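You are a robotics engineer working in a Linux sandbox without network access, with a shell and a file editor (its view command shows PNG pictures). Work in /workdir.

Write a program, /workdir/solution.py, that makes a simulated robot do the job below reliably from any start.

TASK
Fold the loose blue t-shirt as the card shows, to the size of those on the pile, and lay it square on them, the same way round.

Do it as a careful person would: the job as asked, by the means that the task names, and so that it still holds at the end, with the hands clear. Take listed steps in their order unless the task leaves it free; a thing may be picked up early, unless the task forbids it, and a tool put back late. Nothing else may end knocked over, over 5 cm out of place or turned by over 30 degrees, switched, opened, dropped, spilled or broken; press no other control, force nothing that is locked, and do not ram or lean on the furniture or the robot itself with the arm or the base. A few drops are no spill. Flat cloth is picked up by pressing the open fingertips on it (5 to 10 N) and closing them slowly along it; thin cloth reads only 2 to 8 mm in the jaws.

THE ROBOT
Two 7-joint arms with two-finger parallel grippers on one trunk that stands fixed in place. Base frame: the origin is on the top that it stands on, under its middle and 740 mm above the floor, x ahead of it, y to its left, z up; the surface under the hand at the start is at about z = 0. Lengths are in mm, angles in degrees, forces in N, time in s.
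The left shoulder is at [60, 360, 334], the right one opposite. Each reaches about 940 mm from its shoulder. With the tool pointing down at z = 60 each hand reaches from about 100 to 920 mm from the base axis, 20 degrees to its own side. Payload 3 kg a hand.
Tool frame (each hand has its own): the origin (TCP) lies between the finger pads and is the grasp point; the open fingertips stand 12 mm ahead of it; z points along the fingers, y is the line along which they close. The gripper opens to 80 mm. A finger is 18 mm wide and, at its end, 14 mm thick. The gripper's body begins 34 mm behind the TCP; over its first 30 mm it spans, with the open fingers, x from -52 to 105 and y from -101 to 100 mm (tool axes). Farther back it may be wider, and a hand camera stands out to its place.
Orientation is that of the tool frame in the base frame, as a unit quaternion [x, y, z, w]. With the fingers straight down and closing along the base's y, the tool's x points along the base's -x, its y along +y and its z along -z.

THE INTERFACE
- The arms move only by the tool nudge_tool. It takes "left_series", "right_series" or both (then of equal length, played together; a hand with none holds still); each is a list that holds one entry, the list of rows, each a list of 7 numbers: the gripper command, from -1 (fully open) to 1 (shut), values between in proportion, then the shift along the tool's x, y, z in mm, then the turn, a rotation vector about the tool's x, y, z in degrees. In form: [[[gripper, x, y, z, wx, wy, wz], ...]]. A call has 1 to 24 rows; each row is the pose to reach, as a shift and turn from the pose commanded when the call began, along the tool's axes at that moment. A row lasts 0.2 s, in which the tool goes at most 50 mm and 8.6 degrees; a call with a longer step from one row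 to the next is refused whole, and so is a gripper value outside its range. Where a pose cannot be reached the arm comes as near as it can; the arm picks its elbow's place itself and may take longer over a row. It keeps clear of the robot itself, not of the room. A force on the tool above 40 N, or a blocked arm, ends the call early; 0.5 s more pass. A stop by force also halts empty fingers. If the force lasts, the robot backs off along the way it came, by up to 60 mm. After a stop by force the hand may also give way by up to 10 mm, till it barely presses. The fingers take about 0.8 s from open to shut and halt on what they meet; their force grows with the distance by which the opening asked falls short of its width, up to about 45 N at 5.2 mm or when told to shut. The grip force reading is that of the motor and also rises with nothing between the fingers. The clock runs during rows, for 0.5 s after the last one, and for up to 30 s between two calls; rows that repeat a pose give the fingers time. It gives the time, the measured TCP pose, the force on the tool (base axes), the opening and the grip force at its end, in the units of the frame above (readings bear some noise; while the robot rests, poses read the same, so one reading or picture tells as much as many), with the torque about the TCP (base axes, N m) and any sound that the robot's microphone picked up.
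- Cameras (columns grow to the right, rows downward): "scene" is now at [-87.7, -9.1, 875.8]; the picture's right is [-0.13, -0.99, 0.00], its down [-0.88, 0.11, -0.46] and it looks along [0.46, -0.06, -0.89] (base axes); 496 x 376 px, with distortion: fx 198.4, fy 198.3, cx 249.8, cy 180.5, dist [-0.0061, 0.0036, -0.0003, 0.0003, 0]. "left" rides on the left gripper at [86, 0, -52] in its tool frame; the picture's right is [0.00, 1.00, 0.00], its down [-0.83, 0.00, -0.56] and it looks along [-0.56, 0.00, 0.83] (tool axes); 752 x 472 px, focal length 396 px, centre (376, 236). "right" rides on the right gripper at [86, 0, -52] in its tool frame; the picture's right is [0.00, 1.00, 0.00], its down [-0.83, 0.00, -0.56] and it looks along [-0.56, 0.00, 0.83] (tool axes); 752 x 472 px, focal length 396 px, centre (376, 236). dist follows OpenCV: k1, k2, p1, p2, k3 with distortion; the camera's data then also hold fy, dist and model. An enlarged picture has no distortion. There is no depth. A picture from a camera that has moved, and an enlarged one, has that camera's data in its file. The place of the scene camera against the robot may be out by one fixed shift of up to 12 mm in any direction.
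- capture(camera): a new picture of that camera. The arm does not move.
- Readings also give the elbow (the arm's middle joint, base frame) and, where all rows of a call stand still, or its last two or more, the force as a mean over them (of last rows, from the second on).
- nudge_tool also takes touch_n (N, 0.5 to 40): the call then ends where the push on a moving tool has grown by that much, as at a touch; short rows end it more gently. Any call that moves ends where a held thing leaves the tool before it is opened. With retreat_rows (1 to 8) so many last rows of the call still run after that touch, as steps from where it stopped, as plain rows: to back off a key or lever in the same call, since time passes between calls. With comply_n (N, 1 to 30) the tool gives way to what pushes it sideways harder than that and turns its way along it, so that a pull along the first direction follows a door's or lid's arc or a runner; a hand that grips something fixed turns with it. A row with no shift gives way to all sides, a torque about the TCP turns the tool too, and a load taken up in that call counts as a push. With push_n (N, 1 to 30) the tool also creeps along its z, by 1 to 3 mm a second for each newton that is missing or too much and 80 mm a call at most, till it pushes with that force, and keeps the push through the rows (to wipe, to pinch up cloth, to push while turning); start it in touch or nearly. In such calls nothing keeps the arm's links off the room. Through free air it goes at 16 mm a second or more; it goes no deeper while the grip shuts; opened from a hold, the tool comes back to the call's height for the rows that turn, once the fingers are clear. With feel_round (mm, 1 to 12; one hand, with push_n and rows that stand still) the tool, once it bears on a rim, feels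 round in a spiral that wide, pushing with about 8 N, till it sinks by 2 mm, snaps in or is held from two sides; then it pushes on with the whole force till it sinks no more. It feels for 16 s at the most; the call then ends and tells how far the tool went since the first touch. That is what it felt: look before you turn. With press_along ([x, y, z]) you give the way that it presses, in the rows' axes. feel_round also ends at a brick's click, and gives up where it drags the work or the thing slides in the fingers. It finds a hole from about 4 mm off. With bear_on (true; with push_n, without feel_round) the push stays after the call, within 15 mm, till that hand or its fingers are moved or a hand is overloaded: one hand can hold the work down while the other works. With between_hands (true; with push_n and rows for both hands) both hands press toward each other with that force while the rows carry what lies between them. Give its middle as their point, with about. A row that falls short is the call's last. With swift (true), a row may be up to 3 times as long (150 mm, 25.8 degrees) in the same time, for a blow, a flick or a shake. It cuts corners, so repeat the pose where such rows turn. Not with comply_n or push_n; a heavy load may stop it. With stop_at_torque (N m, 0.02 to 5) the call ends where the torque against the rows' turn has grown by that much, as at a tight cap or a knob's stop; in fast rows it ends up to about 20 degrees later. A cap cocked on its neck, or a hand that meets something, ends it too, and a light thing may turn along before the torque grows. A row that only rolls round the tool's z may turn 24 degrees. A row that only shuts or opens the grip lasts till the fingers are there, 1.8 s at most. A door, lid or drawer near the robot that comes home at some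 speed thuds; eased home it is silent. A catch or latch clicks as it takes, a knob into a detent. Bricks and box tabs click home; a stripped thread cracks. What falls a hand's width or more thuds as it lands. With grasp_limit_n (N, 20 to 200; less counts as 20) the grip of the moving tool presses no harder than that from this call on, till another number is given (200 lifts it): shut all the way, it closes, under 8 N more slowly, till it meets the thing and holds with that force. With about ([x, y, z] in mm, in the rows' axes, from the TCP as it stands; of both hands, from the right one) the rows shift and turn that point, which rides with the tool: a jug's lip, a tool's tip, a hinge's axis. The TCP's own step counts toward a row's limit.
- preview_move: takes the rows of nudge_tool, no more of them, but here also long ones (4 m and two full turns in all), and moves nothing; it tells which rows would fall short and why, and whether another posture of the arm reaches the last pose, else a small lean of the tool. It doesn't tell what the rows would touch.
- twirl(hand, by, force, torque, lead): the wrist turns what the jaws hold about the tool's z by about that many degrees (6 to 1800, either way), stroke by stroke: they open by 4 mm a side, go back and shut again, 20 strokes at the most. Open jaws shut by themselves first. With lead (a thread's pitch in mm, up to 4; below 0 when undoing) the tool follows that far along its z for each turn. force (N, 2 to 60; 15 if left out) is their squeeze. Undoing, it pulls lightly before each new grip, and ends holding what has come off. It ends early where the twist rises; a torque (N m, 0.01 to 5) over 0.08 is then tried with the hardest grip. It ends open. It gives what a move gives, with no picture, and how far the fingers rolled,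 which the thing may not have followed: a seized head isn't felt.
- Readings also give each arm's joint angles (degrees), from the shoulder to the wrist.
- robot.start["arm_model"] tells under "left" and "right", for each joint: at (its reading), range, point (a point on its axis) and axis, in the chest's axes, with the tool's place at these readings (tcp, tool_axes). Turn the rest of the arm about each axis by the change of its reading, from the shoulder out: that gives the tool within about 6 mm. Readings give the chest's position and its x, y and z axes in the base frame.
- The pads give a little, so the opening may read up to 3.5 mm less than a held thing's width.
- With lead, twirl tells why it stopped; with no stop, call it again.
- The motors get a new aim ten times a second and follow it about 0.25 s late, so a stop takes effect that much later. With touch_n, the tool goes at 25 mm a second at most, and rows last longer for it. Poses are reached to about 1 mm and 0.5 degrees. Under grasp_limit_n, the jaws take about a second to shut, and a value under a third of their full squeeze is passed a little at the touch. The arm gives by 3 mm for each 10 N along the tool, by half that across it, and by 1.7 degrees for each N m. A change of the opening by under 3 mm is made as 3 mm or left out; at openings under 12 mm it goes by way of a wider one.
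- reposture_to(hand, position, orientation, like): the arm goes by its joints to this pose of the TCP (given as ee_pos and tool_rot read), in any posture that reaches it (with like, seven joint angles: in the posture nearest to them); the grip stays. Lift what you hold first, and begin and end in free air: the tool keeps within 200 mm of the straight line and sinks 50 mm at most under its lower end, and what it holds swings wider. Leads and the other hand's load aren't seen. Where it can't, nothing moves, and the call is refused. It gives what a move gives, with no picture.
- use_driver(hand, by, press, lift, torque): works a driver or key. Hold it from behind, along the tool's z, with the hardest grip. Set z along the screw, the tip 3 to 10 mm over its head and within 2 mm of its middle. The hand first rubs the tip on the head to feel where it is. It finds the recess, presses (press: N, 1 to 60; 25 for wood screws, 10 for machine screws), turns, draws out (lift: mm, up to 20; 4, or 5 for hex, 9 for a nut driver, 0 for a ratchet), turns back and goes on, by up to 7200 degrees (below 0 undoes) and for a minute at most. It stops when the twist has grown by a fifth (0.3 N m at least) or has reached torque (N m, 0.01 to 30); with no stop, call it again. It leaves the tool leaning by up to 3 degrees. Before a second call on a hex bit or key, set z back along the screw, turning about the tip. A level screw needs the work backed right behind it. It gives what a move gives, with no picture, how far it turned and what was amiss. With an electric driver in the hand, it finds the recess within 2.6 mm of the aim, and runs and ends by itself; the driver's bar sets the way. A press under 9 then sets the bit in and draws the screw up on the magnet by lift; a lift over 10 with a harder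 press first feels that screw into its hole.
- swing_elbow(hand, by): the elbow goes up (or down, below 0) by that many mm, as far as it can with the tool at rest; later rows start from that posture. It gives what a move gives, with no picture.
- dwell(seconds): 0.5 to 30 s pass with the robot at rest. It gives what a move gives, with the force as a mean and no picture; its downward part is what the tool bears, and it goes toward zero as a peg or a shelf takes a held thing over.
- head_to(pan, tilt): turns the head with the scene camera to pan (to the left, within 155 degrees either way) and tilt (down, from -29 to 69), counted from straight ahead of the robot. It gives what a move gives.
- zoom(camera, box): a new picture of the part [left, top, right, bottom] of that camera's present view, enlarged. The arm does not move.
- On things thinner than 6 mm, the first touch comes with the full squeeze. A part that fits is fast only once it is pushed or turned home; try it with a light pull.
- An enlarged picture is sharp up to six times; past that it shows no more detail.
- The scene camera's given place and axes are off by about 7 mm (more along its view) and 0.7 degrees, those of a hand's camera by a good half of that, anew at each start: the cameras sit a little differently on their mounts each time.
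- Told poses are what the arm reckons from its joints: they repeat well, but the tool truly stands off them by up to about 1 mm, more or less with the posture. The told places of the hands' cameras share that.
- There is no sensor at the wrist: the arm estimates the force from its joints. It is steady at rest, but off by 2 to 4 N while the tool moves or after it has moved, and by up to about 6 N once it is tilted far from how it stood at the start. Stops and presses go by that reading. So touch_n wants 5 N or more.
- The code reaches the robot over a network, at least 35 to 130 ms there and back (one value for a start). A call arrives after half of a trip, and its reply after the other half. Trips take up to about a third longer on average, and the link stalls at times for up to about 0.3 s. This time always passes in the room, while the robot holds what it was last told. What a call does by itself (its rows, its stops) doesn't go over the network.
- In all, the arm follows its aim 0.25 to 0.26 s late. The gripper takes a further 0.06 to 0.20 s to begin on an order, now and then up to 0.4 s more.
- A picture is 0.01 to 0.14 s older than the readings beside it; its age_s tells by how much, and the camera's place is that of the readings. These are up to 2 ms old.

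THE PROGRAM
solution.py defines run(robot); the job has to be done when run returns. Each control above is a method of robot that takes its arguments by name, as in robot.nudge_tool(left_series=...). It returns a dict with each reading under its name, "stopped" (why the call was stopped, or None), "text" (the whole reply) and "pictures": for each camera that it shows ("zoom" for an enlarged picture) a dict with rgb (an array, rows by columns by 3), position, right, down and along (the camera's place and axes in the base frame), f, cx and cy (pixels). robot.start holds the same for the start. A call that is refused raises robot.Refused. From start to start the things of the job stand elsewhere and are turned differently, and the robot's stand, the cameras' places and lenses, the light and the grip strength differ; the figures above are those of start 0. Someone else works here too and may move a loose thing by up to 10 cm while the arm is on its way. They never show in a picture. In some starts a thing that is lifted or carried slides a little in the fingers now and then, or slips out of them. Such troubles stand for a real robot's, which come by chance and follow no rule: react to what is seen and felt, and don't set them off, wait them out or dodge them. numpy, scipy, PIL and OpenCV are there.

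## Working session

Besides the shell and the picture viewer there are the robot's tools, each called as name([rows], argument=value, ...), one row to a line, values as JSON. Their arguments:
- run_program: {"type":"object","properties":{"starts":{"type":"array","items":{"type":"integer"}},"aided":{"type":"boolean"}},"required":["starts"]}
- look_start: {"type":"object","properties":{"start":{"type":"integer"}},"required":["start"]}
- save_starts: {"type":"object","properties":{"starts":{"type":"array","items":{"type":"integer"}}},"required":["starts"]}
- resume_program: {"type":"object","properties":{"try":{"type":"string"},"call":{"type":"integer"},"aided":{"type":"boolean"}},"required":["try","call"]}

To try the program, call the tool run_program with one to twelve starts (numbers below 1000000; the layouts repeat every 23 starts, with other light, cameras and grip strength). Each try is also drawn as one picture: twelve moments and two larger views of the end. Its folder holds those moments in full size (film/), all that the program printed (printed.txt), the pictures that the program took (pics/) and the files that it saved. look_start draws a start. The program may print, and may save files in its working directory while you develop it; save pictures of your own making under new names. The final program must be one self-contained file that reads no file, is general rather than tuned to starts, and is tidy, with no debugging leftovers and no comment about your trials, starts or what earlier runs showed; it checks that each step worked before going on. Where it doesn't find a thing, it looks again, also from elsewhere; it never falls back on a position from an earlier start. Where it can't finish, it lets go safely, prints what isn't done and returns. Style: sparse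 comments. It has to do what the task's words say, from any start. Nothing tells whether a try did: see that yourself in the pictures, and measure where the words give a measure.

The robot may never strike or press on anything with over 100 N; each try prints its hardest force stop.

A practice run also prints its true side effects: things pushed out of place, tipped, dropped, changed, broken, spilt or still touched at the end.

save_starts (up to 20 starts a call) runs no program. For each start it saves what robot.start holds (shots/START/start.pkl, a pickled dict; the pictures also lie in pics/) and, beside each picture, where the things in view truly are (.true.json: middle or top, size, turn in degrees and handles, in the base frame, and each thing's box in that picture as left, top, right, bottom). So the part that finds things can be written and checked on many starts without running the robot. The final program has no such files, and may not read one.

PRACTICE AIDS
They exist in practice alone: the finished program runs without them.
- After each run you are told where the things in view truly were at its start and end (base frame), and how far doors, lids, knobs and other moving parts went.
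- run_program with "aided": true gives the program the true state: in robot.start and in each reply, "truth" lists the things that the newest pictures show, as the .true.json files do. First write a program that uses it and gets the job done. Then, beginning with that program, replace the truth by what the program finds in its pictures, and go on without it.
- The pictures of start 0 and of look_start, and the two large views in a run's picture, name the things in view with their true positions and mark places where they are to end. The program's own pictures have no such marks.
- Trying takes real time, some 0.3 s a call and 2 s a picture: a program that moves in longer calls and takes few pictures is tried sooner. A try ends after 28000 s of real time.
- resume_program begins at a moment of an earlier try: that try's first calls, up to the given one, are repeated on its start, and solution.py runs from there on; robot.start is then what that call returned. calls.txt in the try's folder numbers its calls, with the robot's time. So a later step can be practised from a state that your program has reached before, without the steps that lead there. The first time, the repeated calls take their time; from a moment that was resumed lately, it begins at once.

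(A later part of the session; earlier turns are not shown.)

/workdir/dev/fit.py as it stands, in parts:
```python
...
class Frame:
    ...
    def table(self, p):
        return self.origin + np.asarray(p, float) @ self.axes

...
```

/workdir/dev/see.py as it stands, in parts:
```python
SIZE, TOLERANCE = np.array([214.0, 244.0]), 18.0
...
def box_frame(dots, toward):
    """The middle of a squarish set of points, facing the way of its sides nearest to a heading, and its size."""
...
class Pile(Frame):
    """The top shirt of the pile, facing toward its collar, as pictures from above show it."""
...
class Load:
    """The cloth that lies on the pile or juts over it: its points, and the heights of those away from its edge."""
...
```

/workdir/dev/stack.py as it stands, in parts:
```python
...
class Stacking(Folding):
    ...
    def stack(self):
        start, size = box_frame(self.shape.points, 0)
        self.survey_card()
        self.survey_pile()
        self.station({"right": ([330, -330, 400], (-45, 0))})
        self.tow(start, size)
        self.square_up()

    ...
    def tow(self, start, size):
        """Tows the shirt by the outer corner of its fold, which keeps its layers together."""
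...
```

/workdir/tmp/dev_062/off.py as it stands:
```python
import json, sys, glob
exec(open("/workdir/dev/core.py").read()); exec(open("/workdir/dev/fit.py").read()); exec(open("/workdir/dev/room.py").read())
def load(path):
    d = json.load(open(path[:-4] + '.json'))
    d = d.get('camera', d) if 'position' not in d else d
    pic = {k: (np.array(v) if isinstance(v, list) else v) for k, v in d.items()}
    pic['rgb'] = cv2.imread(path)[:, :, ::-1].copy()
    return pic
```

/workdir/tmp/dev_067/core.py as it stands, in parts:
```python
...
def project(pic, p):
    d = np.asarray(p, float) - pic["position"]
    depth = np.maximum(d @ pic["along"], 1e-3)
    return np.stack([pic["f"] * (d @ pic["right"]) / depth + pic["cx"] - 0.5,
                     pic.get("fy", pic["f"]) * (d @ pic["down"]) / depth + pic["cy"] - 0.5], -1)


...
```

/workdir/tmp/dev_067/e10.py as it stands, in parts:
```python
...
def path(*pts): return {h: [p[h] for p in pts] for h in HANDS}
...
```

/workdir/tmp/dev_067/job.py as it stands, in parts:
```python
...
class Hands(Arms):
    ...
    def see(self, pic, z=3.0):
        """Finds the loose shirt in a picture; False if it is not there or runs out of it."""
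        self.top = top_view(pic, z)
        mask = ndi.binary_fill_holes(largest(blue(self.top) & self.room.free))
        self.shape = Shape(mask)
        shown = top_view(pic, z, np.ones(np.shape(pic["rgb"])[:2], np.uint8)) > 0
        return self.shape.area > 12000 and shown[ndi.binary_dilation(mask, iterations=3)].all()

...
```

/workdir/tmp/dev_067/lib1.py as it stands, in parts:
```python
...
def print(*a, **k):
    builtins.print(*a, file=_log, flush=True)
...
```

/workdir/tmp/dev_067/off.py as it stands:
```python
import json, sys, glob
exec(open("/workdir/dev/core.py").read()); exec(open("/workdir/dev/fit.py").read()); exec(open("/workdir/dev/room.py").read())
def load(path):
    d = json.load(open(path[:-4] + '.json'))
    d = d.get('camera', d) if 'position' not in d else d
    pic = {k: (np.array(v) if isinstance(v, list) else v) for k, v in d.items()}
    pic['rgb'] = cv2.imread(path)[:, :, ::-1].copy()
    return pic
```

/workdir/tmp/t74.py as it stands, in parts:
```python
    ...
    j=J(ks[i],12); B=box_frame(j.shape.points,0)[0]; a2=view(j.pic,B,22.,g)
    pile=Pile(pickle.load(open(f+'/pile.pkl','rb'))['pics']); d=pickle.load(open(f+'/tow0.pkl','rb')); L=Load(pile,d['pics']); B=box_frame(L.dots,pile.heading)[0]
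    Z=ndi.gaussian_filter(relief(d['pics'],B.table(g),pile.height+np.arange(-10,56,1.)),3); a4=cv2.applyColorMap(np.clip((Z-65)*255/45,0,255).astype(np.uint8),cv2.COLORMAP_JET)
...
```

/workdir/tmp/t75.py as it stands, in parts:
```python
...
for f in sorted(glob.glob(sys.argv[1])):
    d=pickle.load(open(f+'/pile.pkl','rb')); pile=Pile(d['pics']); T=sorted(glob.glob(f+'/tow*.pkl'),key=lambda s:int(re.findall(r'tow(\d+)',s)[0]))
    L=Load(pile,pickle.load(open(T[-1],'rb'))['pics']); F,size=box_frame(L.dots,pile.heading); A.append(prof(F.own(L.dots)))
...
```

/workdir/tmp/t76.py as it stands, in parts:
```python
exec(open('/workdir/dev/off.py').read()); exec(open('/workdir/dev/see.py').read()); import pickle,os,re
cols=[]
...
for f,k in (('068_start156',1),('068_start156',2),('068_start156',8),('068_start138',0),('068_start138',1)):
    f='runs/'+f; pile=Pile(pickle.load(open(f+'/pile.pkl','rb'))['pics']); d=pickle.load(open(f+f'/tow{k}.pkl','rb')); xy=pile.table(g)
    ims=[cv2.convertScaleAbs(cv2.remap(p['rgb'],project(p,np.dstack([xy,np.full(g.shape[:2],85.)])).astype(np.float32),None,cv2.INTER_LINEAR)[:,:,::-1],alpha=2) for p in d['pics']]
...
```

View /workdir/tmp/m.png

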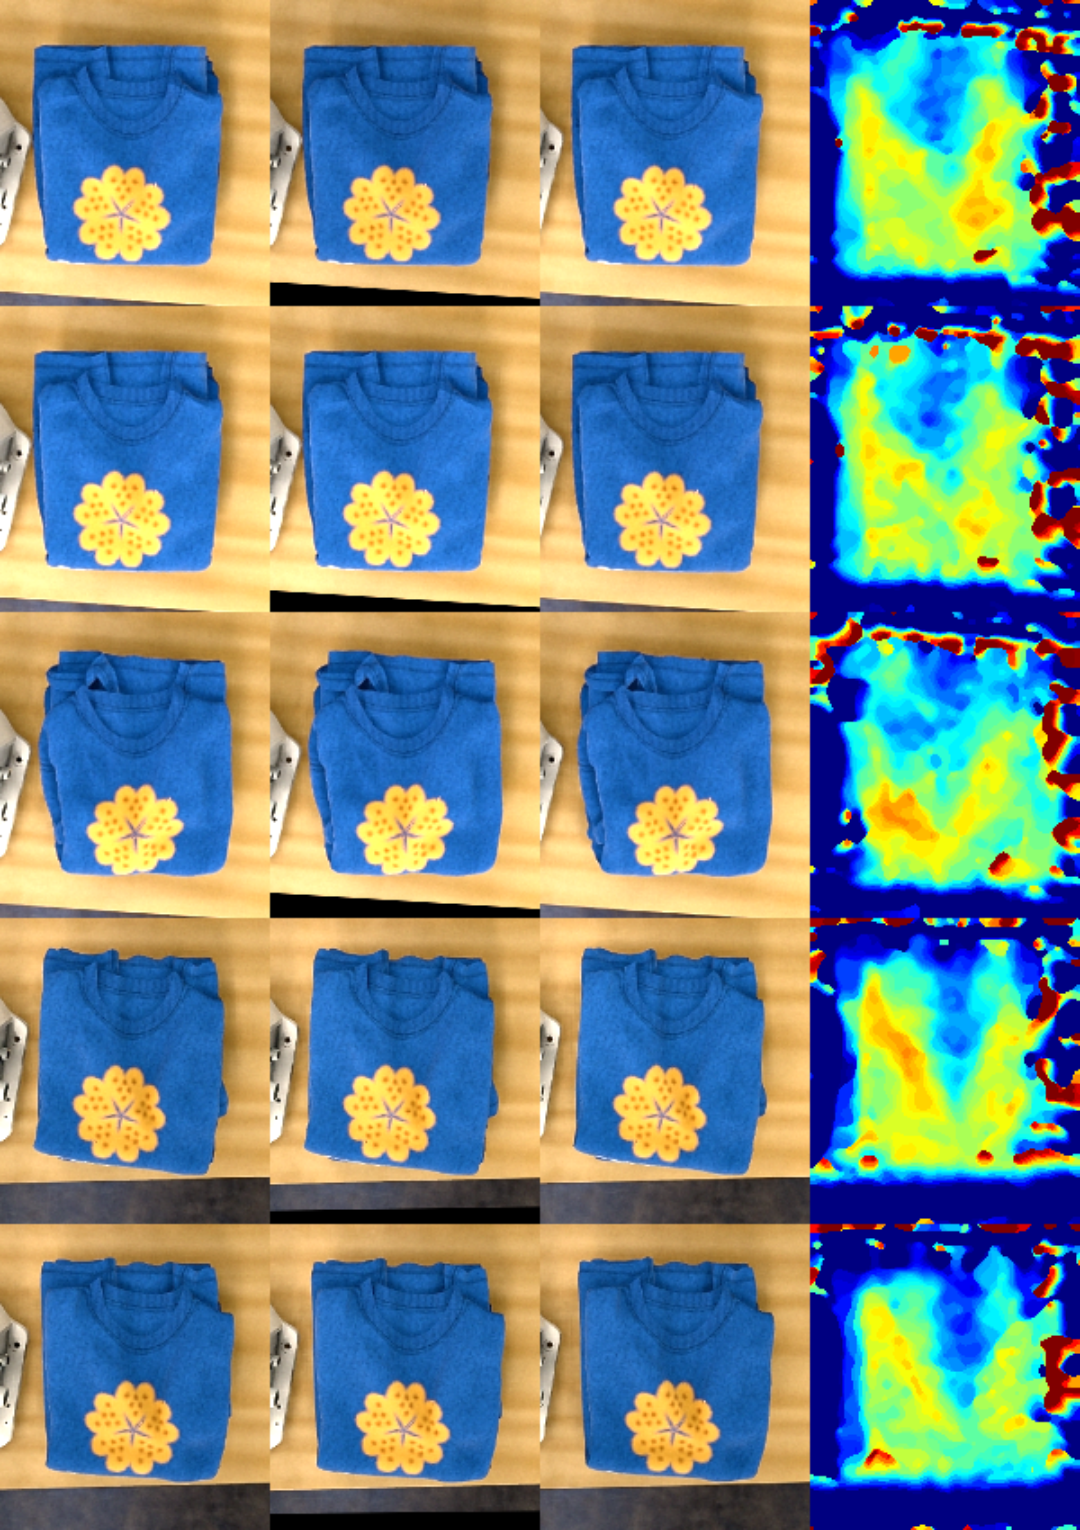

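```bash
cd /workdir && cat > tmp/t78.py <<'E'
exec(open('/workdir/dev/off.py').read()); exec(open('/workdir/dev/see.py').read()); import pickle,os,re
def juts(own):
    out=[]
    for a,b in (own.T,own.T[::-1]):
        lanes=np.digitize(a,np.linspace(a.min()+10,a.max()-10,30))
        for s in (1,-1):
            e=ndi.maximum(s*b,lanes,range(1,30)); out.append((s*b).max()-np.percentile(e,70))
    return np.array(out)
res=[];g=np.stack(np.meshgrid(np.arange(140,-140,-1.25),np.arange(150,-150,-1.25)),-1)
for f in sorted(glob.glob('runs/06[02378]_start*')):
    if not os.path.exists(f+'/tow0.pkl') or not os.path.exists(f+'/pile.pkl'): continue
    pile=Pile(pickle.load(open(f+'/pile.pkl','rb'))['pics']); T=sorted(glob.glob(f+'/tow*.pkl'),key=lambda s:int(re.findall(r'tow(\d+)',s)[0]))
    for t in {T[0],T[-1]}:
        d=pickle.load(open(t,'rb')); L=Load(pile,d['pics'])
        try: F,size=box_frame(L.dots,pile.heading)
        except Trouble: continue
        if abs(size-SIZE).max()>25: continue
        own=F.own(L.dots); j=juts(own); p=np.r_[own.max(0)-np.percentile(own,98,axis=0),np.percentile(own,2,axis=0)-own.min(0)]
        pic=d['pics'][0]; im=cv2.remap(pic['rgb'],project(pic,np.dstack([F.table(g),np.full(g.shape[:2],78.)])).astype(np.float32),None,cv2.INTER_LINEAR)[:,:,::-1].copy(); im=cv2.convertScaleAbs(im,alpha=150/np.median(im[40:90,60:160,0]))
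        cv2.putText(im,f"{t[5:-4].replace('start','').replace('/tow','.')} {j.round().astype(int)}",(2,12),0,0.42,(0,0,0),1); res.append((j.max(),p.max(),im))
    pj=juts(pile.own(pile.shape.points))
print('pile',pj.round()); J=np.array([r[:2] for r in res]); print(len(J),np.percentile(J,[10,50,75,90,95,100],axis=0).round(1).T)
res.sort(key=lambda r:-r[0]); ims=[r[2] for r in res[:16]]; cv2.imwrite('tmp/m.png',np.vstack([np.hstack(ims[:8]),np.hstack(ims[8:])]))
E
python tmp/t78.py
```

```text
pile [4. 3. 4. 1.]
99 [[ 2.8  4.9  6.4  7.9  9.5 15.4]
 [ 8.2 10.  12.  13.8 14.5 19. ]]
```

View /workdir/tmp/m.png

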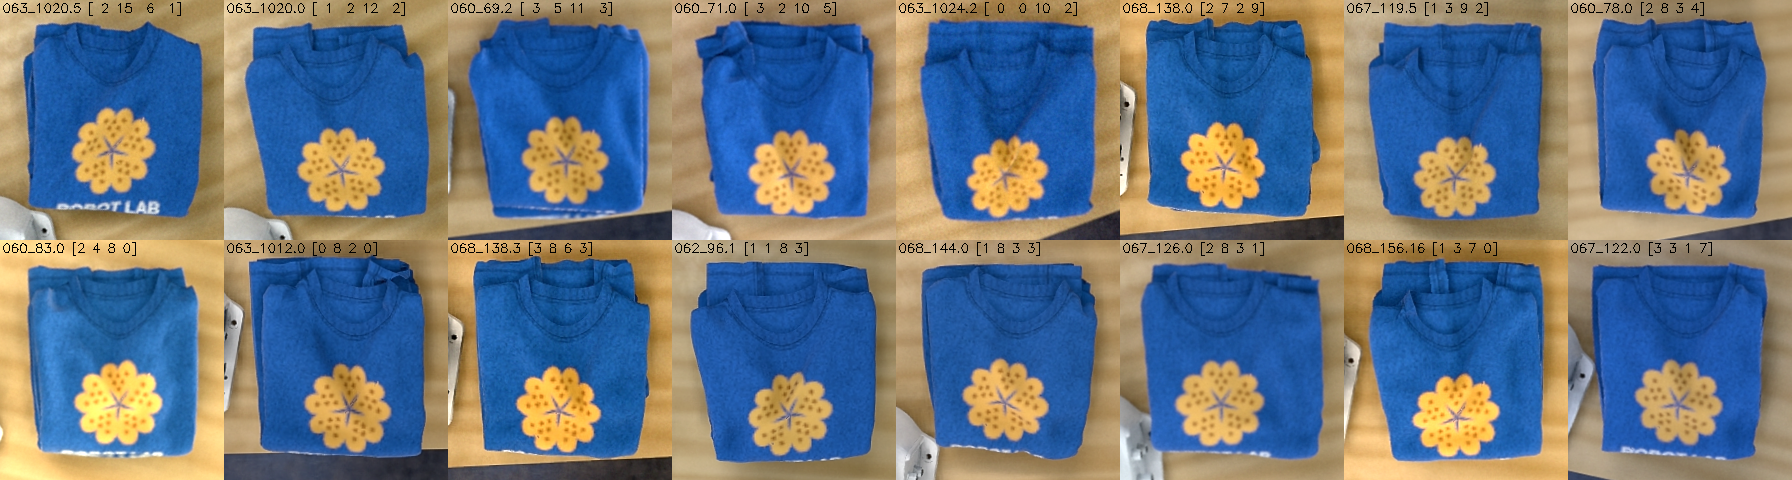

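```bash
cd /workdir; ls dev; wc -l dev/*.py; cat dev/mk.sh; cat dev/final.py; cat dev/head.txt
```

```text
big.py
core.py
dbg.py
devlib.py
e1.py
e10.py
e11.py
e12.py
e13.py
e14.py
e15.py
e16.py
e17.py
e18.py
e19.py
e2.py
e20.py
e21.py
e22.py
e23.py
e24.py
e25.py
e26.py
e27.py
e28.py
e29.py
e3.py
e30.py
e31.py
e32.py
e33.py
e34.py
e35.py
e36.py
e4.py
e5.py
e6.py
e7.py
e8.py
e9.py
ed.py
ends.py
f1.py
f2.py
final.py
fit.py
fold.py
head.txt
ik.py
job.py
job_old.py
land.py
lib0.py
lib1.py
main.py
mk.sh
mock.py
mont.py
off.py
r1.py
room.py
rows.py
scan.py
see.py
spread.py
spread_old.py
stack.py
sum.sh
top.py
tow.py
tr.sh
    16 dev/big.py
   220 dev/core.py
    38 dev/dbg.py
    13 dev/devlib.py
    20 dev/e1.py
    64 dev/e10.py
    58 dev/e11.py
    23 dev/e12.py
    66 dev/e13.py
    52 dev/e14.py
    38 dev/e15.py
    55 dev/e16.py
    10 dev/e17.py
    25 dev/e18.py
    31 dev/e19.py
    23 dev/e2.py
     3 dev/e20.py
     5 dev/e21.py
    24 dev/e22.py
    23 dev/e23.py
    15 dev/e24.py
     6 dev/e25.py
    29 dev/e26.py
    13 dev/e27.py
    20 dev/e28.py
     8 dev/e29.py
    23 dev/e3.py
    16 dev/e30.py
    13 dev/e31.py
    26 dev/e32.py
    20 dev/e33.py
    25 dev/e34.py
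    25 dev/e35.py
    15 dev/e36.py
    49 dev/e4.py
    28 dev/e5.py
    25 dev/e6.py
    27 dev/e7.py
    88 dev/e8.py
    47 dev/e9.py
     7 dev/ed.py
    20 dev/ends.py
    50 dev/f1.py
    61 dev/f2.py
     7 dev/final.py
   122 dev/fit.py
   147 dev/fold.py
    43 dev/ik.py
   198 dev/job.py
   114 dev/job_old.py
    25 dev/land.py
    90 dev/lib0.py
    79 dev/lib1.py
     5 dev/main.py
    61 dev/mock.py
    16 dev/mont.py
     8 dev/off.py
     2 dev/r1.py
    56 dev/room.py
    13 dev/rows.py
    27 dev/scan.py
   127 dev/see.py
   154 dev/spread.py
   148 dev/spread_old.py
   191 dev/stack.py
    39 dev/top.py
    49 dev/tow.py
  3184 total
#!/bin/bash
cd /workdir; cat dev/core.py dev/fit.py dev/room.py dev/see.py dev/tow.py dev/dbg.py dev/job.py dev/spread.py dev/fold.py dev/stack.py dev/top.py dev/devlib.py "$@" > solution.py; python -m py_compile solution.py && echo ok
import re, sys
text = open("dev/head.txt").read()
for f in "core fit room see tow job spread fold stack top".split(): text += open(f"dev/{f}.py").read()
text = "".join(l for l in text.splitlines(True) if not l.rstrip().endswith("# DEV"))
text = re.sub(r"\n\n\n(?=    )", "\n\n", text).rstrip() + "\n\n\ndef run(robot):\n    Job(robot).work()\n"
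open(sys.argv[1] if len(sys.argv) > 1 else "solution.py", "w").write(text)
compile(text, "solution.py", "exec"); print(len(text.splitlines()), "lines; longest", max(map(len, text.splitlines())))
"""Folds the loose t-shirt as the card shows and lays it square on the pile. Lengths are in mm, angles in degrees."""
```

```bash
cd /workdir; cat dev/core.py dev/fit.py
```

```text
import itertools

import numpy as np
import cv2
from scipy import ndimage as ndi
from scipy.optimize import least_squares
from scipy.spatial.transform import Rotation as Rot

HANDS = ("left", "right")
SIDE = {"left": 1, "right": -1}
FOOT = {"left": np.array([60.0, 360.0]), "right": np.array([60.0, -360.0])}
OPEN, SHUT = -1.0, 1.0
SWING = 6


def unit(v):
    return np.asarray(v, float) / max(np.linalg.norm(v), 1e-9)


def perp(u):
    return np.array([-u[1], u[0]])


def heading(v):
    return float(np.degrees(np.arctan2(v[1], v[0])))


def along(deg):
    return np.array([np.cos(np.radians(deg)), np.sin(np.radians(deg))])


def wrap(a, period=360.0):
    return (a + period / 2) % period - period / 2


def at(p, z):
    return np.array([p[0], p[1], z], float)


def dist(a, b):
    return float(np.linalg.norm(np.asarray(a, float) - b))


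def jaws(mm):
    return 1 - mm / 40.0


def ori(yaw=0.0, lean=0.0, roll=0.0):
    """Fingers down, closing across the heading yaw; their tips lean toward it and roll to its left."""
    return Rot.from_euler("ZYX", np.stack(np.broadcast_arrays(yaw, 180 - np.asarray(lean), -np.asarray(roll)), -1), degrees=True)


class Trouble(Exception):
    """A step did not work; the job looks again and goes on from what it sees."""


class Arms:
    """Moves the hands. An aim is (x, y, z, yaw, lean, roll, grip); a waypoint is (place, turn, grip), where None keeps a value."""

    def __init__(self, robot):
        self.robot, self.now = robot, robot.start
        self.aim = {h: np.r_[self.measured(h), np.clip(jaws(self.width(h)), -1, 1)] for h in HANDS}
        for h in HANDS:  # DEV
            if self.width(h) < 25 and self.now[h + "_gripper_force"] > 2: self.aim[h][6] = SHUT  # DEV

    def measured(self, h):
        yaw, pitch, roll = (Rot.from_quat(self.now[h + "_tool_rot"]) * ori().inv()).as_euler("ZYX", degrees=True)
        joints = self.now[h + "_joint angles"]
        wound = SIDE[h] * (joints[6] - joints[0])
        return np.r_[self.now[h + "_ee_pos"], wound + wrap(yaw - wound), -pitch, roll]

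    def pos(self, h):
        return self.aim[h][:3].copy()

    def turn(self, h):
        return self.aim[h][3:5].copy()

    def width(self, h):
        return self.now[h + "_grip_width"]

    def holds(self, h):
        return self.aim[h][6] == SHUT and 0.9 < self.width(h) < 40

    def series(self, h, rows):
        back = ori(*self.aim[h][3:6]).inv()
        turns = (back * ori(*rows[:, 3:6].T)).as_rotvec(degrees=True)
        return [np.c_[rows[:, 6], back.apply(rows[:, :3] - self.pos(h)), turns].tolist()]

    def play(self, rows, **options):
        """Runs each hand's rows of aims; True if all were reached."""
        for first in range(0, max(map(len, rows.values())), 24):
            part = {h: r[first:first + 24] for h, r in rows.items()}
            self.now = self.robot.nudge_tool(**{h + "_series": self.series(h, r) for h, r in part.items()}, **options)
            stop = self.now["stopped"]
            short = "out of reach" in self.now["text"]
            reached = not stop
            self.aim.update({h: r[-1].copy() for h, r in part.items()})
            trace(self, part, options)  # DEV
            for h, aim in self.aim.items():
                pose = self.measured(h)
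                if dist(pose[:3], aim[:3]) > 12 or dist(wrap(pose[3:] - aim[3:6]), 0) > 6 or "now the measured one" in (stop or ""):
                    aim[:6], reached = pose, False
                elif (stop or short) and h in part:
                    reached = reached and dist(pose[:3], aim[:3]) < 5
                    aim[:3] = pose[:3]
            if not reached:
                return False
        return True

    def rows(self, ways, step=48.0):
        """Rows that take the hands through their waypoints together."""
        ways = {h: [way] if isinstance(way, tuple) else way for h, way in ways.items()}
        rows = {h: [self.aim[h]] for h in ways}
        for i in range(max(map(len, ways.values()))):
            goals = {h: rows[h][-1].copy() for h in ways}
            for h, way in ways.items():
                for part, value in zip((slice(0, 3), slice(3, 5), 6), way[min(i, len(way) - 1)]):
                    if value is not None:
                        goals[h][part] = value
                goals[h][5] = 0
            legs = [goals[h] - rows[h][-1] for h in ways]
            n = int(np.ceil(max(max(dist(d[:3], 0) / step, (dist(d[3:5], 0) + abs(d[5])) / 8.3, 1) for d in legs)))
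            for h in ways:
                leg = np.linspace(rows[h][-1], goals[h], n + 1)[1:]
                leg[:, 6] = goals[h][6]
                rows[h] += list(leg)
        return {h: np.array(r[1:]) for h, r in rows.items()}

    def move(self, ways, step=48.0, rest=0, smooth=False, **options):
        """A smooth move is averaged over one swing of the hanging shirt, which leaves that still."""
        rows = {h: np.vstack([r] + [r[-1]] * rest) for h, r in self.rows(ways, step).items()}
        if smooth:
            for h, r in rows.items():
                padded = np.vstack([self.aim[h]] * (SWING - 1) + [r] + [r[-1]] * (SWING - 1))
                rows[h] = np.array([np.r_[padded[i:i + SWING, :6].mean(0), r[-1, 6]] for i in range(len(r) + SWING - 1)])
        return self.play(rows, **options)

    def go(self, ways, **options):
        if not self.move(ways, **options):
            raise Trouble("a move fell short")

    def posture(self, h, p, turn):
        """Joint angles from which the elbow stays upright as the arm swings in to its work."""
        inward = -SIDE[h] * heading(np.asarray(p[:2]) - FOOT[h])
        twist = np.clip(0.5 * (inward - 30), -20, 10)
        return [inward - twist, -15, twist, 130, 0, 65, inward + SIDE[h] * turn[0]]

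    def upright(self, hands):
        """Turns each elbow back, a little to its own side, while the hand stays."""
        for h in hands:
            joints = np.array(self.now[h + "_joint angles"])
            twist = joints[2] - 8
            if abs(twist) > 14:
                self.reposture(h, self.pos(h), self.turn(h), joints + [twist * np.cos(np.radians(joints[1])), 0, -twist, 0, 0, 0, 0])

    def reposture(self, h, p, turn, like):
        """Takes a hand to a pose by its joints, in the posture nearest to like; True if it got there."""
        for _ in range(2):
            try:
                self.now = self.robot.reposture_to(hand=h, position=[float(v) for v in p], orientation=ori(*turn).as_quat().tolist(),
                                                   like=[float(v) for v in like])
            except self.robot.Refused:
                log("  REFUSED reposture", h, p, np.array(turn), traceback.format_exc()[-60:])  # DEV
                return False
            open("trace.txt", "a").write(f"{self.now['t']} repost {h} {self.now[h + '_ee_pos']} q{[round(v) for v in self.now[h + '_joint angles']]} {self.now['stopped']}\n")  # DEV
            if self.now["stopped"]: log(self.now["t"], "STOP repost", self.now["stopped"][:90])  # DEV
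            self.aim[h][:6] = self.measured(h)
            if dist(self.pos(h), p) < 5:
                self.aim[h][:6] = np.r_[p, turn, 0]
                return True
        return False


# Top views are maps of the table: far side up, the robot's left on the left.
MAP_X, MAP_Y, CELL, MAP_SHAPE = 800.0, 700.0, 2.0, (470, 820)


def map_xy(rows, cols):
    return np.stack([MAP_X - np.asarray(rows) * CELL, MAP_Y - np.asarray(cols) * CELL], -1)


def map_px(p):
    p = np.asarray(p, float)
    return np.stack([MAP_Y - p[..., 1], MAP_X - p[..., 0]], -1) / CELL


MAP = map_xy(*np.indices(MAP_SHAPE))


def points(mask):
    return map_xy(*np.nonzero(mask))


def project(pic, p):
    d = np.asarray(p, float) - pic["position"]
    depth = np.maximum(d @ pic["along"], 1e-3)
    return np.stack([pic["f"] * (d @ pic["right"]) / depth + pic["cx"] - 0.5,
                     pic.get("fy", pic["f"]) * (d @ pic["down"]) / depth + pic["cy"] - 0.5], -1)


def top_view(pic, z=3.0, image=None):
    uv = project(pic, np.dstack([MAP, np.full(MAP_SHAPE, z)])).astype(np.float32)
    return cv2.remap(np.asarray(pic["rgb"]) if image is None else image, uv, None, cv2.INTER_LINEAR)


def warmth(rgb, dark=12):
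    f = cv2.GaussianBlur(rgb.astype(np.float32), (0, 0), 0.7)
    return (f[..., 0] - f[..., 2]) / (f[..., 0] + f[..., 2] + dark)


def largest(mask):
    labels, n = ndi.label(mask)
    return labels == 1 + np.argmax(ndi.sum(mask, labels, range(1, n + 1))) if n else mask


def hull(mask):
    filled = np.zeros(mask.shape, np.uint8)
    if mask.any():
        cv2.fillConvexPoly(filled, cv2.convexHull(cv2.findNonZero(mask.astype(np.uint8))), 1)
    return filled > 0


# Half the outline of the flat shirt: (across, down from the collar tips), from the neck to the hem.
HALF = np.array([(0, 21), (32, 16), (58, 0), (85, 17), (162, 48), (239, 88), (266, 112),
                 (207, 203), (175, 198), (173, 472), (0, 472)], float)


def resample(line, step):
    s = np.r_[0, np.cumsum(np.linalg.norm(np.diff(line, axis=0), axis=1))]
    t = np.arange(step / 2, s[-1], step)
    return np.stack([np.interp(t, s, line[:, k]) for k in (0, 1)], 1)


def outline(half):
    """Points round a symmetric outline and their outward normals."""
    p = resample(half, 6.0)
    d = np.gradient(p, axis=0)
    n = np.stack([d[:, 1], -d[:, 0]], 1) / np.linalg.norm(d, axis=1, keepdims=True)
    return np.vstack([p, p * [-1, 1]]), np.vstack([n, n * [-1, 1]])


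class Frame:
    """Where a garment lies: the middle of its collar end and the heading from there to the hem."""

    def __init__(self, origin, down):
        self.origin, self.heading = np.array(origin, float), float(down)
        self.down = along(down)
        self.side = perp(self.down)
        self.axes = np.array([self.side, self.down])

    def table(self, p):
        return self.origin + np.asarray(p, float) @ self.axes

    def own(self, p):
        return (np.asarray(p, float)[..., :2] - self.origin) @ self.axes.T


class Shape:
    """A silhouette in the top view."""

    def __init__(self, mask):
        self.mask = mask
        self.points = points(mask)
        self.area = mask.sum() * CELL ** 2
        self.depth = ndi.gaussian_filter(ndi.distance_transform_edt(mask) - ndi.distance_transform_edt(~mask), 1) * CELL

    def inside(self, p):
        """How far within the edge points lie; below zero outside."""
        return ndi.map_coordinates(self.depth, np.moveaxis(map_px(np.atleast_2d(p))[..., ::-1], -1, 0), order=1, mode="nearest")

    def agreement(self, frame, model, slack=7.0):
        p, n = frame.table(model[0]), model[1] @ frame.axes
        facing = (self.inside(p - 4 * n) - self.inside(p + 4 * n)) / 8
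        return np.exp(-(self.inside(p) / slack) ** 2 / 2) * np.clip((facing - 0.5) / 0.35, 0, 1)

    def refine(self, frame, model, slacks=(14, 9, 6)):
        x = np.r_[frame.origin, frame.heading]
        for slack in slacks:
            w = np.sqrt(self.agreement(Frame(x[:2], x[2]), model, slack))
            x = least_squares(lambda v: np.r_[w * self.inside(Frame(v[:2], v[2]).table(model[0])), 0.05 * (v - x)],
                              x, x_scale=[1, 1, 0.3], max_nfev=8).x
        return Frame(x[:2], x[2])

    def fits(self, model, headings=range(0, 360, 5), count=6):
        """The best places for a model outline, of which only a part may show."""
        shrink, reach = 3, 64
        field = cv2.resize(self.mask.astype(np.float32), None, fx=1 / shrink, fy=1 / shrink, interpolation=cv2.INTER_AREA)
        middle = model[0].mean(0)
        found = []
        for down in headings:
            axes = Frame((0, 0), down).axes
            kernel = np.zeros((2 * reach + 1,) * 2, np.float32)
            for gap in (-12, -6, 6, 12):
                q = np.round(reach - (model[0] - middle + gap * model[1]) @ axes / (CELL * shrink)).astype(int)
                np.add.at(kernel, (q[:, 0], q[:, 1]), -np.sign(gap))
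            score = cv2.filter2D(field, -1, kernel, borderType=cv2.BORDER_CONSTANT)
            r, c = np.unravel_index(score.argmax(), score.shape)
            found.append((score.max(), Frame(map_xy(r * shrink + 1, c * shrink + 1) - middle @ axes, down)))
        peaks = [f for i, f in enumerate(found) if f[0] >= max(found[i - 1][0], found[(i + 1) % len(found)][0])]
        frames = [self.refine(f, model) for _, f in sorted(peaks, key=lambda f: -f[0])[:count]]
        return sorted(frames, key=lambda f: -self.agreement(f, model).sum())

    def shift(self, cloth, table, p, reach=60, size=75):
        """How far the silhouette has to be moved to agree with a closer look round p."""
        c, r = np.round(map_px(p)).astype(int)
        pad = reach + size
        seen = np.pad(cloth.astype(np.float32) - table, pad)[r + reach:r + pad + size + 1, c + reach:c + pad + size + 1]
        known = np.pad(np.tanh(self.depth / 4).astype(np.float32), pad, constant_values=-1)[r:r + 2 * pad + 1, c:c + 2 * pad + 1]
        moves = (np.moveaxis(np.indices((2 * reach + 1,) * 2), 0, -1) - reach) * CELL
        score = cv2.matchTemplate(known, seen, cv2.TM_CCORR) - 4 * np.linalg.norm(moves, axis=-1)
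        return moves[np.unravel_index(score.argmax(), score.shape)]

    def edge(self, p, out, within=35.0):
        """Where a line through p leaves the silhouette, or None."""
        line = p + np.arange(-within, within)[:, None] * unit(out)
        d = self.inside(line)
        leaves = np.nonzero((d[:-1] > 0) & (d[1:] <= 0))[0]
        return line[leaves[np.argmin(np.abs(leaves - within))]] + unit(out) / 2 if len(leaves) else None

    def tip(self, p, out, within=45.0):
        """The farthest point in a direction, near p, or None."""
        near = self.points[np.linalg.norm(self.points - p, axis=1) < within]
        if not len(near):
            return None
        k = near @ unit(out)
        return near[k > k.max() - 2.5].mean(0) + unit(out) * 2

    def corners(self):
        """The outer corners: each one's place, the way out of it and how sharp it is."""
        found = []
        for p in cv2.approxPolyDP(cv2.convexHull(self.points.astype(np.float32)), 10, True)[:, 0].astype(float):
            near = self.points[np.linalg.norm(self.points - p, axis=1) < 45]
            found.append((p, unit(p - near.mean(0)), 1 - len(near) * CELL ** 2 / (np.pi * 45 ** 2 / 2)))
        return found


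SHIRT = outline(HALF)
AREA = 2 * cv2.contourArea(HALF.astype(np.float32))
TOP = tuple(a[(SHIRT[0][:, 1] < 70)] for a in SHIRT)
NECK = tuple(a[np.abs(TOP[0][:, 0]) < 72] for a in TOP)
BODY = tuple(a[(SHIRT[0][:, 1] > 260)] for a in SHIRT)
AHEAD = range(-30, 31, 5)
```

```bash
cd /workdir; cat dev/room.py dev/see.py dev/tow.py
```

```text
# Balls (x, y, z, radius in tool axes) that cover a hand, its camera and its wrist.
BALLS = np.array([(0, 72, -62, 32), (0, -72, -62, 32), (0, 26, -70, 38), (0, -26, -70, 38), (80, 0, -60, 28),
                  (-30, 0, -56, 24), (0, 0, -135, 50), (0, 0, -205, 58), (0, 0, -275, 58)], float)
RADII = np.r_[BALLS[:, 3], 64]
LEANS = range(-36, 37, 6)


def skeleton(h, p, q):
    """The balls' middles for one or many turns of the hand; the last is the middle of the wrist."""
    m = q.as_matrix().reshape(-1, 3, 3)
    balls = np.asarray(p, float) + BALLS[:, :3] @ m.transpose(0, 2, 1)
    z = m[:, :, 2]
    joint = p - 210 * z
    back = at(FOOT[h], 650) - joint
    back -= z * (back * z).sum(1, keepdims=True)
    wrist = joint + 88 * back / np.linalg.norm(back, axis=1, keepdims=True)
    return np.concatenate([balls, wrist[:, None]], 1)


class Room:
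    """The wall behind the table, with sockets on its left, the near left corner of the tent card, and the pile."""

    def __init__(self, wall, card):
        self.wall, self.card, self.pile = wall, card, None
        self.right = max(-240.0, card.origin[1] + 130, card.table([0, 200])[1] + 130)
        self.middle = max(-15.0, self.right + 165)
        self.free = (MAP[..., 0] < wall + 10) & (MAP[..., 0] > 20) & (MAP[..., 1] > -380) & (self.card_gap(MAP, 0) > 0)

    def card_gap(self, p, z):
        side, depth = np.moveaxis(self.card.own(p), -1, 0)
        front = 0.33 * z - 0.94 * np.minimum(depth, 220 - depth)
        return np.maximum(np.hypot(np.maximum(side, 0), np.maximum(front, 0)) + np.minimum(np.maximum(side, front), 0), z - 270)

    def margin(self, h, p, q):
        """The least of a hand's clearance and of what is left of the arm's reach."""
        s = skeleton(h, p, q)
        x, y, z = np.moveaxis(s, -1, 0)
        gaps = [self.wall + np.where(z - RADII > 110, 15, -16 * (y > 230)) - x,
                self.card_gap(s, z),
                np.hypot(x - np.clip(x, 0, np.where(z - RADII < 130, 40, 0)), y) - 38, z + 12]
        gaps += [np.maximum(np.hypot(x - fx, y - fy) - np.where(z - RADII < 60, 105, 85), z - 420) for fx, fy in FOOT.values()]
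        if self.pile:
            gaps.append(np.maximum((np.abs(self.pile.own(s)) - SIZE / 2).max(-1), z + 12 - self.pile.height))
        reach = np.linalg.norm(s[:, -1] - at(FOOT[h], 334), axis=1)
        return np.minimum.reduce([(np.minimum.reduce(gaps) - RADII).min(1), 0.4 * (reach - 215), 700 - reach])

    def turn(self, h, spots, yaws, leans=LEANS):
        """The plainest turn (yaw, lean) that suits all spots, and its margin; yaws maps each to a cost."""
        out = heading(np.asarray(spots[0])[:2] - FOOT[h])
        yaw, tilt, cost = np.array([(yaw, tilt, cost) for yaw, cost in yaws.items() for tilt in leans], float).T
        wound = SIDE[h] * (yaw - out)
        margin = np.min([self.margin(h, p, ori(yaw, tilt)) for p in spots] + [2 * (105 - wound), 2 * (wound + 170)], 0)
        best = np.argmin(cost + abs(tilt) + 0.08 * abs(wound) + 4 * np.maximum(16 - margin, 0) + 30 * np.maximum(-margin, 0))
        return (yaw[best], tilt[best]), float(margin[best])


SIZE, TOLERANCE = np.array([214.0, 244.0]), 18.0
FOLDED = outline(np.array([(0, -116), (50, -114), (95, -106), (103, -40), (105, 70), (104, 111), (0, 112)], float))


def blue(rgb):
    sure = ndi.binary_opening(warmth(rgb, 100) < -0.21)
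    return ndi.binary_opening((warmth(rgb) < -0.25) & ndi.binary_dilation(sure, iterations=2))


# Where the open fingers show to a hand camera that sits as told: columns from the middle, and top row.
PADS = np.array([(152.0, 359.0)] * 2)


def find_pads(pic):
    light = cv2.GaussianBlur(np.asarray(pic["rgb"]).max(2).astype(np.float32), (0, 0), 1.2)[320:440]
    found = []
    for half in (light[:, 110:280], light[:, 641:471:-1]):
        pad, behind = np.percentile(half, [8, 70])
        dark = largest(ndi.binary_opening(half < 0.65 * pad + 0.35 * behind, np.ones((9, 9))))
        inner = np.nonzero(dark.any(0))[0].max(initial=0)
        if inner < 45:
            return PADS
        found.append((265.5 - inner, 320 + np.median(dark[:, inner - 40:inner - 18].argmax(0))))
    return np.array(found)


def remounted(pic, pads, depth=100.0):
    """The picture with its camera put where the view of the fingers shows it to be."""
    seen = depth * PADS[:, 0].sum() / pads[:, 0].sum()
    right = (pads[0, 0] - pads[1, 0]) / 2 * seen / pic["f"]
    down = ((PADS[0, 1] - pic["cy"]) * depth - (pads[:, 1].mean() - pic["cy"]) * seen) / pic["f"]
    axes = np.array([pic["right"], pic["down"], pic["along"]])
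    return dict(pic, position=pic["position"] + np.array([right, down, depth - seen]) @ axes)


def wood(top):
    """The bare table in a top view."""
    warm = warmth(top)
    return warm > 0.55 * np.median(warm[warm > 0.1]) if (warm > 0.1).any() else warm > 0.1


def find_wall(pic):
    bare = ndi.binary_opening(wood(top_view(pic, 0)), iterations=3)[:, (MAP[0, :, 1] > -150) & (MAP[0, :, 1] < 330)]
    rows = np.nonzero(bare.mean(1) > 0.3)[0]
    return float(MAP[rows[0], 0, 0]) if len(rows) else None


def find_card(pic, wall):
    """The card's near left corner, facing along its depth; None if there is none."""
    top = top_view(pic, 0)
    light, bare = top.astype(float).mean(2), wood(top)
    paper = ~bare & ~blue(top) & (light > 0.5 * np.median(light[bare])) & (MAP[..., 0] > 200) & (MAP[..., 0] < wall - 20)
    paper = largest(ndi.binary_opening(ndi.binary_fill_holes(ndi.binary_closing(paper, iterations=2)), iterations=4))
    if paper.sum() * CELL ** 2 < 8000:
        return None
    hull = cv2.approxPolyDP(cv2.convexHull(points(paper).astype(np.float32)), 7, True)[:, 0]
    a, b = max(zip(hull, np.roll(hull, -1, 0)), key=lambda e: 2 * (e[0][1] - e[1][1]) - dist(*e))
    front = Frame(a, heading(perp(b - a)))
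    own = front.own(points(paper))
    return Frame(front.table([own[own[:, 1] < 25, 0].max(), 0]), front.heading)


def relief(pics, xy, heights):
    """The height at each place of a grid, from pictures taken side by side."""
    def grain(pic):
        light = np.log(np.asarray(pic["rgb"], np.float32).sum(2) + 20)
        return cv2.GaussianBlur(light, (0, 0), 0.8) - cv2.GaussianBlur(light, (0, 0), 5)

    grains, score = [grain(p) for p in pics], []
    for z in heights:
        grid = np.dstack([xy, np.full(xy.shape[:2], z)])
        seen = np.array([cv2.remap(g, project(p, grid).astype(np.float32), None, cv2.INTER_LINEAR) for p, g in zip(pics, grains)])
        common, total = (cv2.GaussianBlur(v, (0, 0), 2.5) for v in (seen.mean(0) ** 2, (seen ** 2).mean(0)))
        score.append(common / (total + 1e-6))
    return ndi.median_filter(heights[np.argmax(score, 0)], 5)


def grid(frame, half):
    g = np.arange(-half, half + 1, CELL)
    return frame.table(np.stack(np.meshgrid(g, g), -1))


def pile_mask(top):
    return largest(ndi.binary_fill_holes(ndi.binary_closing(blue(top) & (MAP[..., 1] < -390), iterations=6)))


def box_frame(dots, toward):
    """The middle of a squarish set of points, facing the way of its sides nearest to a heading, and its size."""
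    if len(dots) < 100:
        raise Trouble("no shirt is to be seen there")
    middle, _, angle = cv2.minAreaRect(dots.astype(np.float32))
    frame = Frame(middle, toward + wrap(angle - toward, 90))
    return frame, np.ptp(frame.own(dots), axis=0)


def filled(dots, size):
    """The share of its box that the hull of a set of points fills."""
    return cv2.contourArea(cv2.convexHull(dots.astype(np.float32))) / size.prod()


class Pile(Frame):
    """The top shirt of the pile, facing toward its collar, as pictures from above show it."""

    def __init__(self, pics):
        middle = points(pile_mask(top_view(pics[0], 40))).mean(0)
        self.height = float(np.median(relief(pics, grid(Frame(middle, 0), 70), np.arange(0, 130, 1.0)))) + 6
        top = top_view(pics[0], self.height - 14)
        self.shape = Shape(pile_mask(top))
        motif = points(ndi.binary_erosion(self.shape.mask, iterations=6) & wood(top))
        toward = heading(self.shape.points.mean(0) - motif.mean(0)) if len(motif) > 100 else 0
        frame = self.shape.refine(box_frame(self.shape.points, toward)[0], FOLDED)
        super().__init__(frame.origin, frame.heading)


class Load:
    """The cloth that lies on the pile or juts over it: its points, and the heights of those away from its edge."""

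    def __init__(self, pile, pics):
        xy = grid(pile, 260)
        heights = relief(pics, xy, pile.height + np.arange(-30, 56, 1.5))
        uv = project(pics[0], np.dstack([xy, np.clip(heights, pile.height, pile.height + 15)]))
        cloth = blue(cv2.remap(np.asarray(pics[0]["rgb"]), uv.astype(np.float32), None, cv2.INTER_LINEAR))
        mask = largest(ndi.binary_opening(cloth & ((heights > pile.height) | (pile.shape.inside(xy) < -4)), iterations=2))
        inner = ndi.distance_transform_edt(ndi.binary_fill_holes(mask)) * CELL > 10
        self.dots, self.inner, self.heights = xy[mask], xy[inner], ndi.gaussian_filter(heights, 3)[inner]


# A shirt towed by a corner of its fold follows like a trailer, whose length goes by the way that is left.
HITCH_LEFT, HITCH, SKEW = (70, 170), (163, 64), 6.4
KNOTS, STEPS, GYRATION = 7, 28, 84.0
RIM = np.array([(a, b) for a in (-1, -0.5, 0, 0.5, 1) for b in (-1, -0.5, 0, 0.5, 1) if max(abs(a), abs(b)) == 1]) * (100, 116)
CORNERS = RIM[np.abs(RIM).min(1) >= 100]


def misplaced(frame, goal):
    return float(np.abs(goal.own(frame.table(CORNERS)) - CORNERS).max())


def trail(frame, grip, slips, length):
    """The ways of the fingers and of the shirt's rim, the headings of the pull, and where the shirt ends."""
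    share, step = (np.arange(STEPS) + 0.5) / STEPS, length / STEPS
    slips = np.interp(share, np.linspace(0, 1, len(slips)), slips)
    turn = np.r_[0, np.cumsum(np.degrees(np.sin(slips) * step / np.interp(length * (1 - share), HITCH_LEFT, HITCH)))]
    pull = heading(unit(grip - frame.origin) + unit(CORNERS[0] @ frame.axes)) - SKEW + turn
    hand = grip + np.vstack([(0, 0), np.cumsum(step * along((pull[1:] + pull[:-1]) / 2 + np.degrees(slips)).T, 0)])
    frames = [Frame(p, frame.heading + a) for p, a in zip(hand, turn)]
    held = frame.own(grip)
    return hand, np.array([f.table(RIM - held) for f in frames]), pull, Frame(frames[-1].table(-held), frames[-1].heading)


def tow_plan(start, grip, goal, room):
    """A smooth tow that keeps off the card and the arm's foot as well as it can."""
    def cost(x):
        hand, rim, _, end = trail(start, grip, x[1:], 100 * x[0])
        brush = np.r_[np.linalg.norm(rim - FOOT["right"], axis=2).min(1) - 85, room.card_gap(rim, 0).min(1)]
        knock = np.r_[np.linalg.norm(hand - FOOT["right"], axis=1) - 185, room.card_gap(hand, 0) - 95]
        return np.r_[0.07 * np.minimum(brush, 0), 0.2 * np.minimum(knock, 0), 2.5 * x[1:], 4 * np.diff(x[1:]), 0.5 * x[0],
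                     0.25 * (end.table(CORNERS) - goal.table(CORNERS)).ravel(), hand[-1] - goal.table(start.own(grip))]

    guess = np.r_[max(dist(start.origin, goal.origin), 10) / 100, np.zeros(KNOTS)]
    x = least_squares(cost, guess, bounds=(np.r_[0, [-0.8] * KNOTS], np.r_[15, [0.8] * KNOTS]), max_nfev=40, ftol=1e-4).x
    return trail(start, grip, x[1:], 100 * x[0])[::2]


def tugs(frame, grip):
    """Short pulls at a corner of a shirt that lies flat: the way of the fingers, and where the shirt then lies."""
    arm = grip - frame.origin
    for angle, length in itertools.product(range(-50, 51, 5), range(2, 50, 2)):
        slide = length * along(heading(arm) + angle)
        turn = perp(arm) @ slide / GYRATION ** 2
        way = slide + turn * perp(arm)
        # At the open end, a pull across only draws the layers apart.
        if arm @ frame.down < 0 or unit(way) @ frame.down > 0.85:
            yield way, Frame(frame.origin + slide, frame.heading + np.degrees(turn))
```

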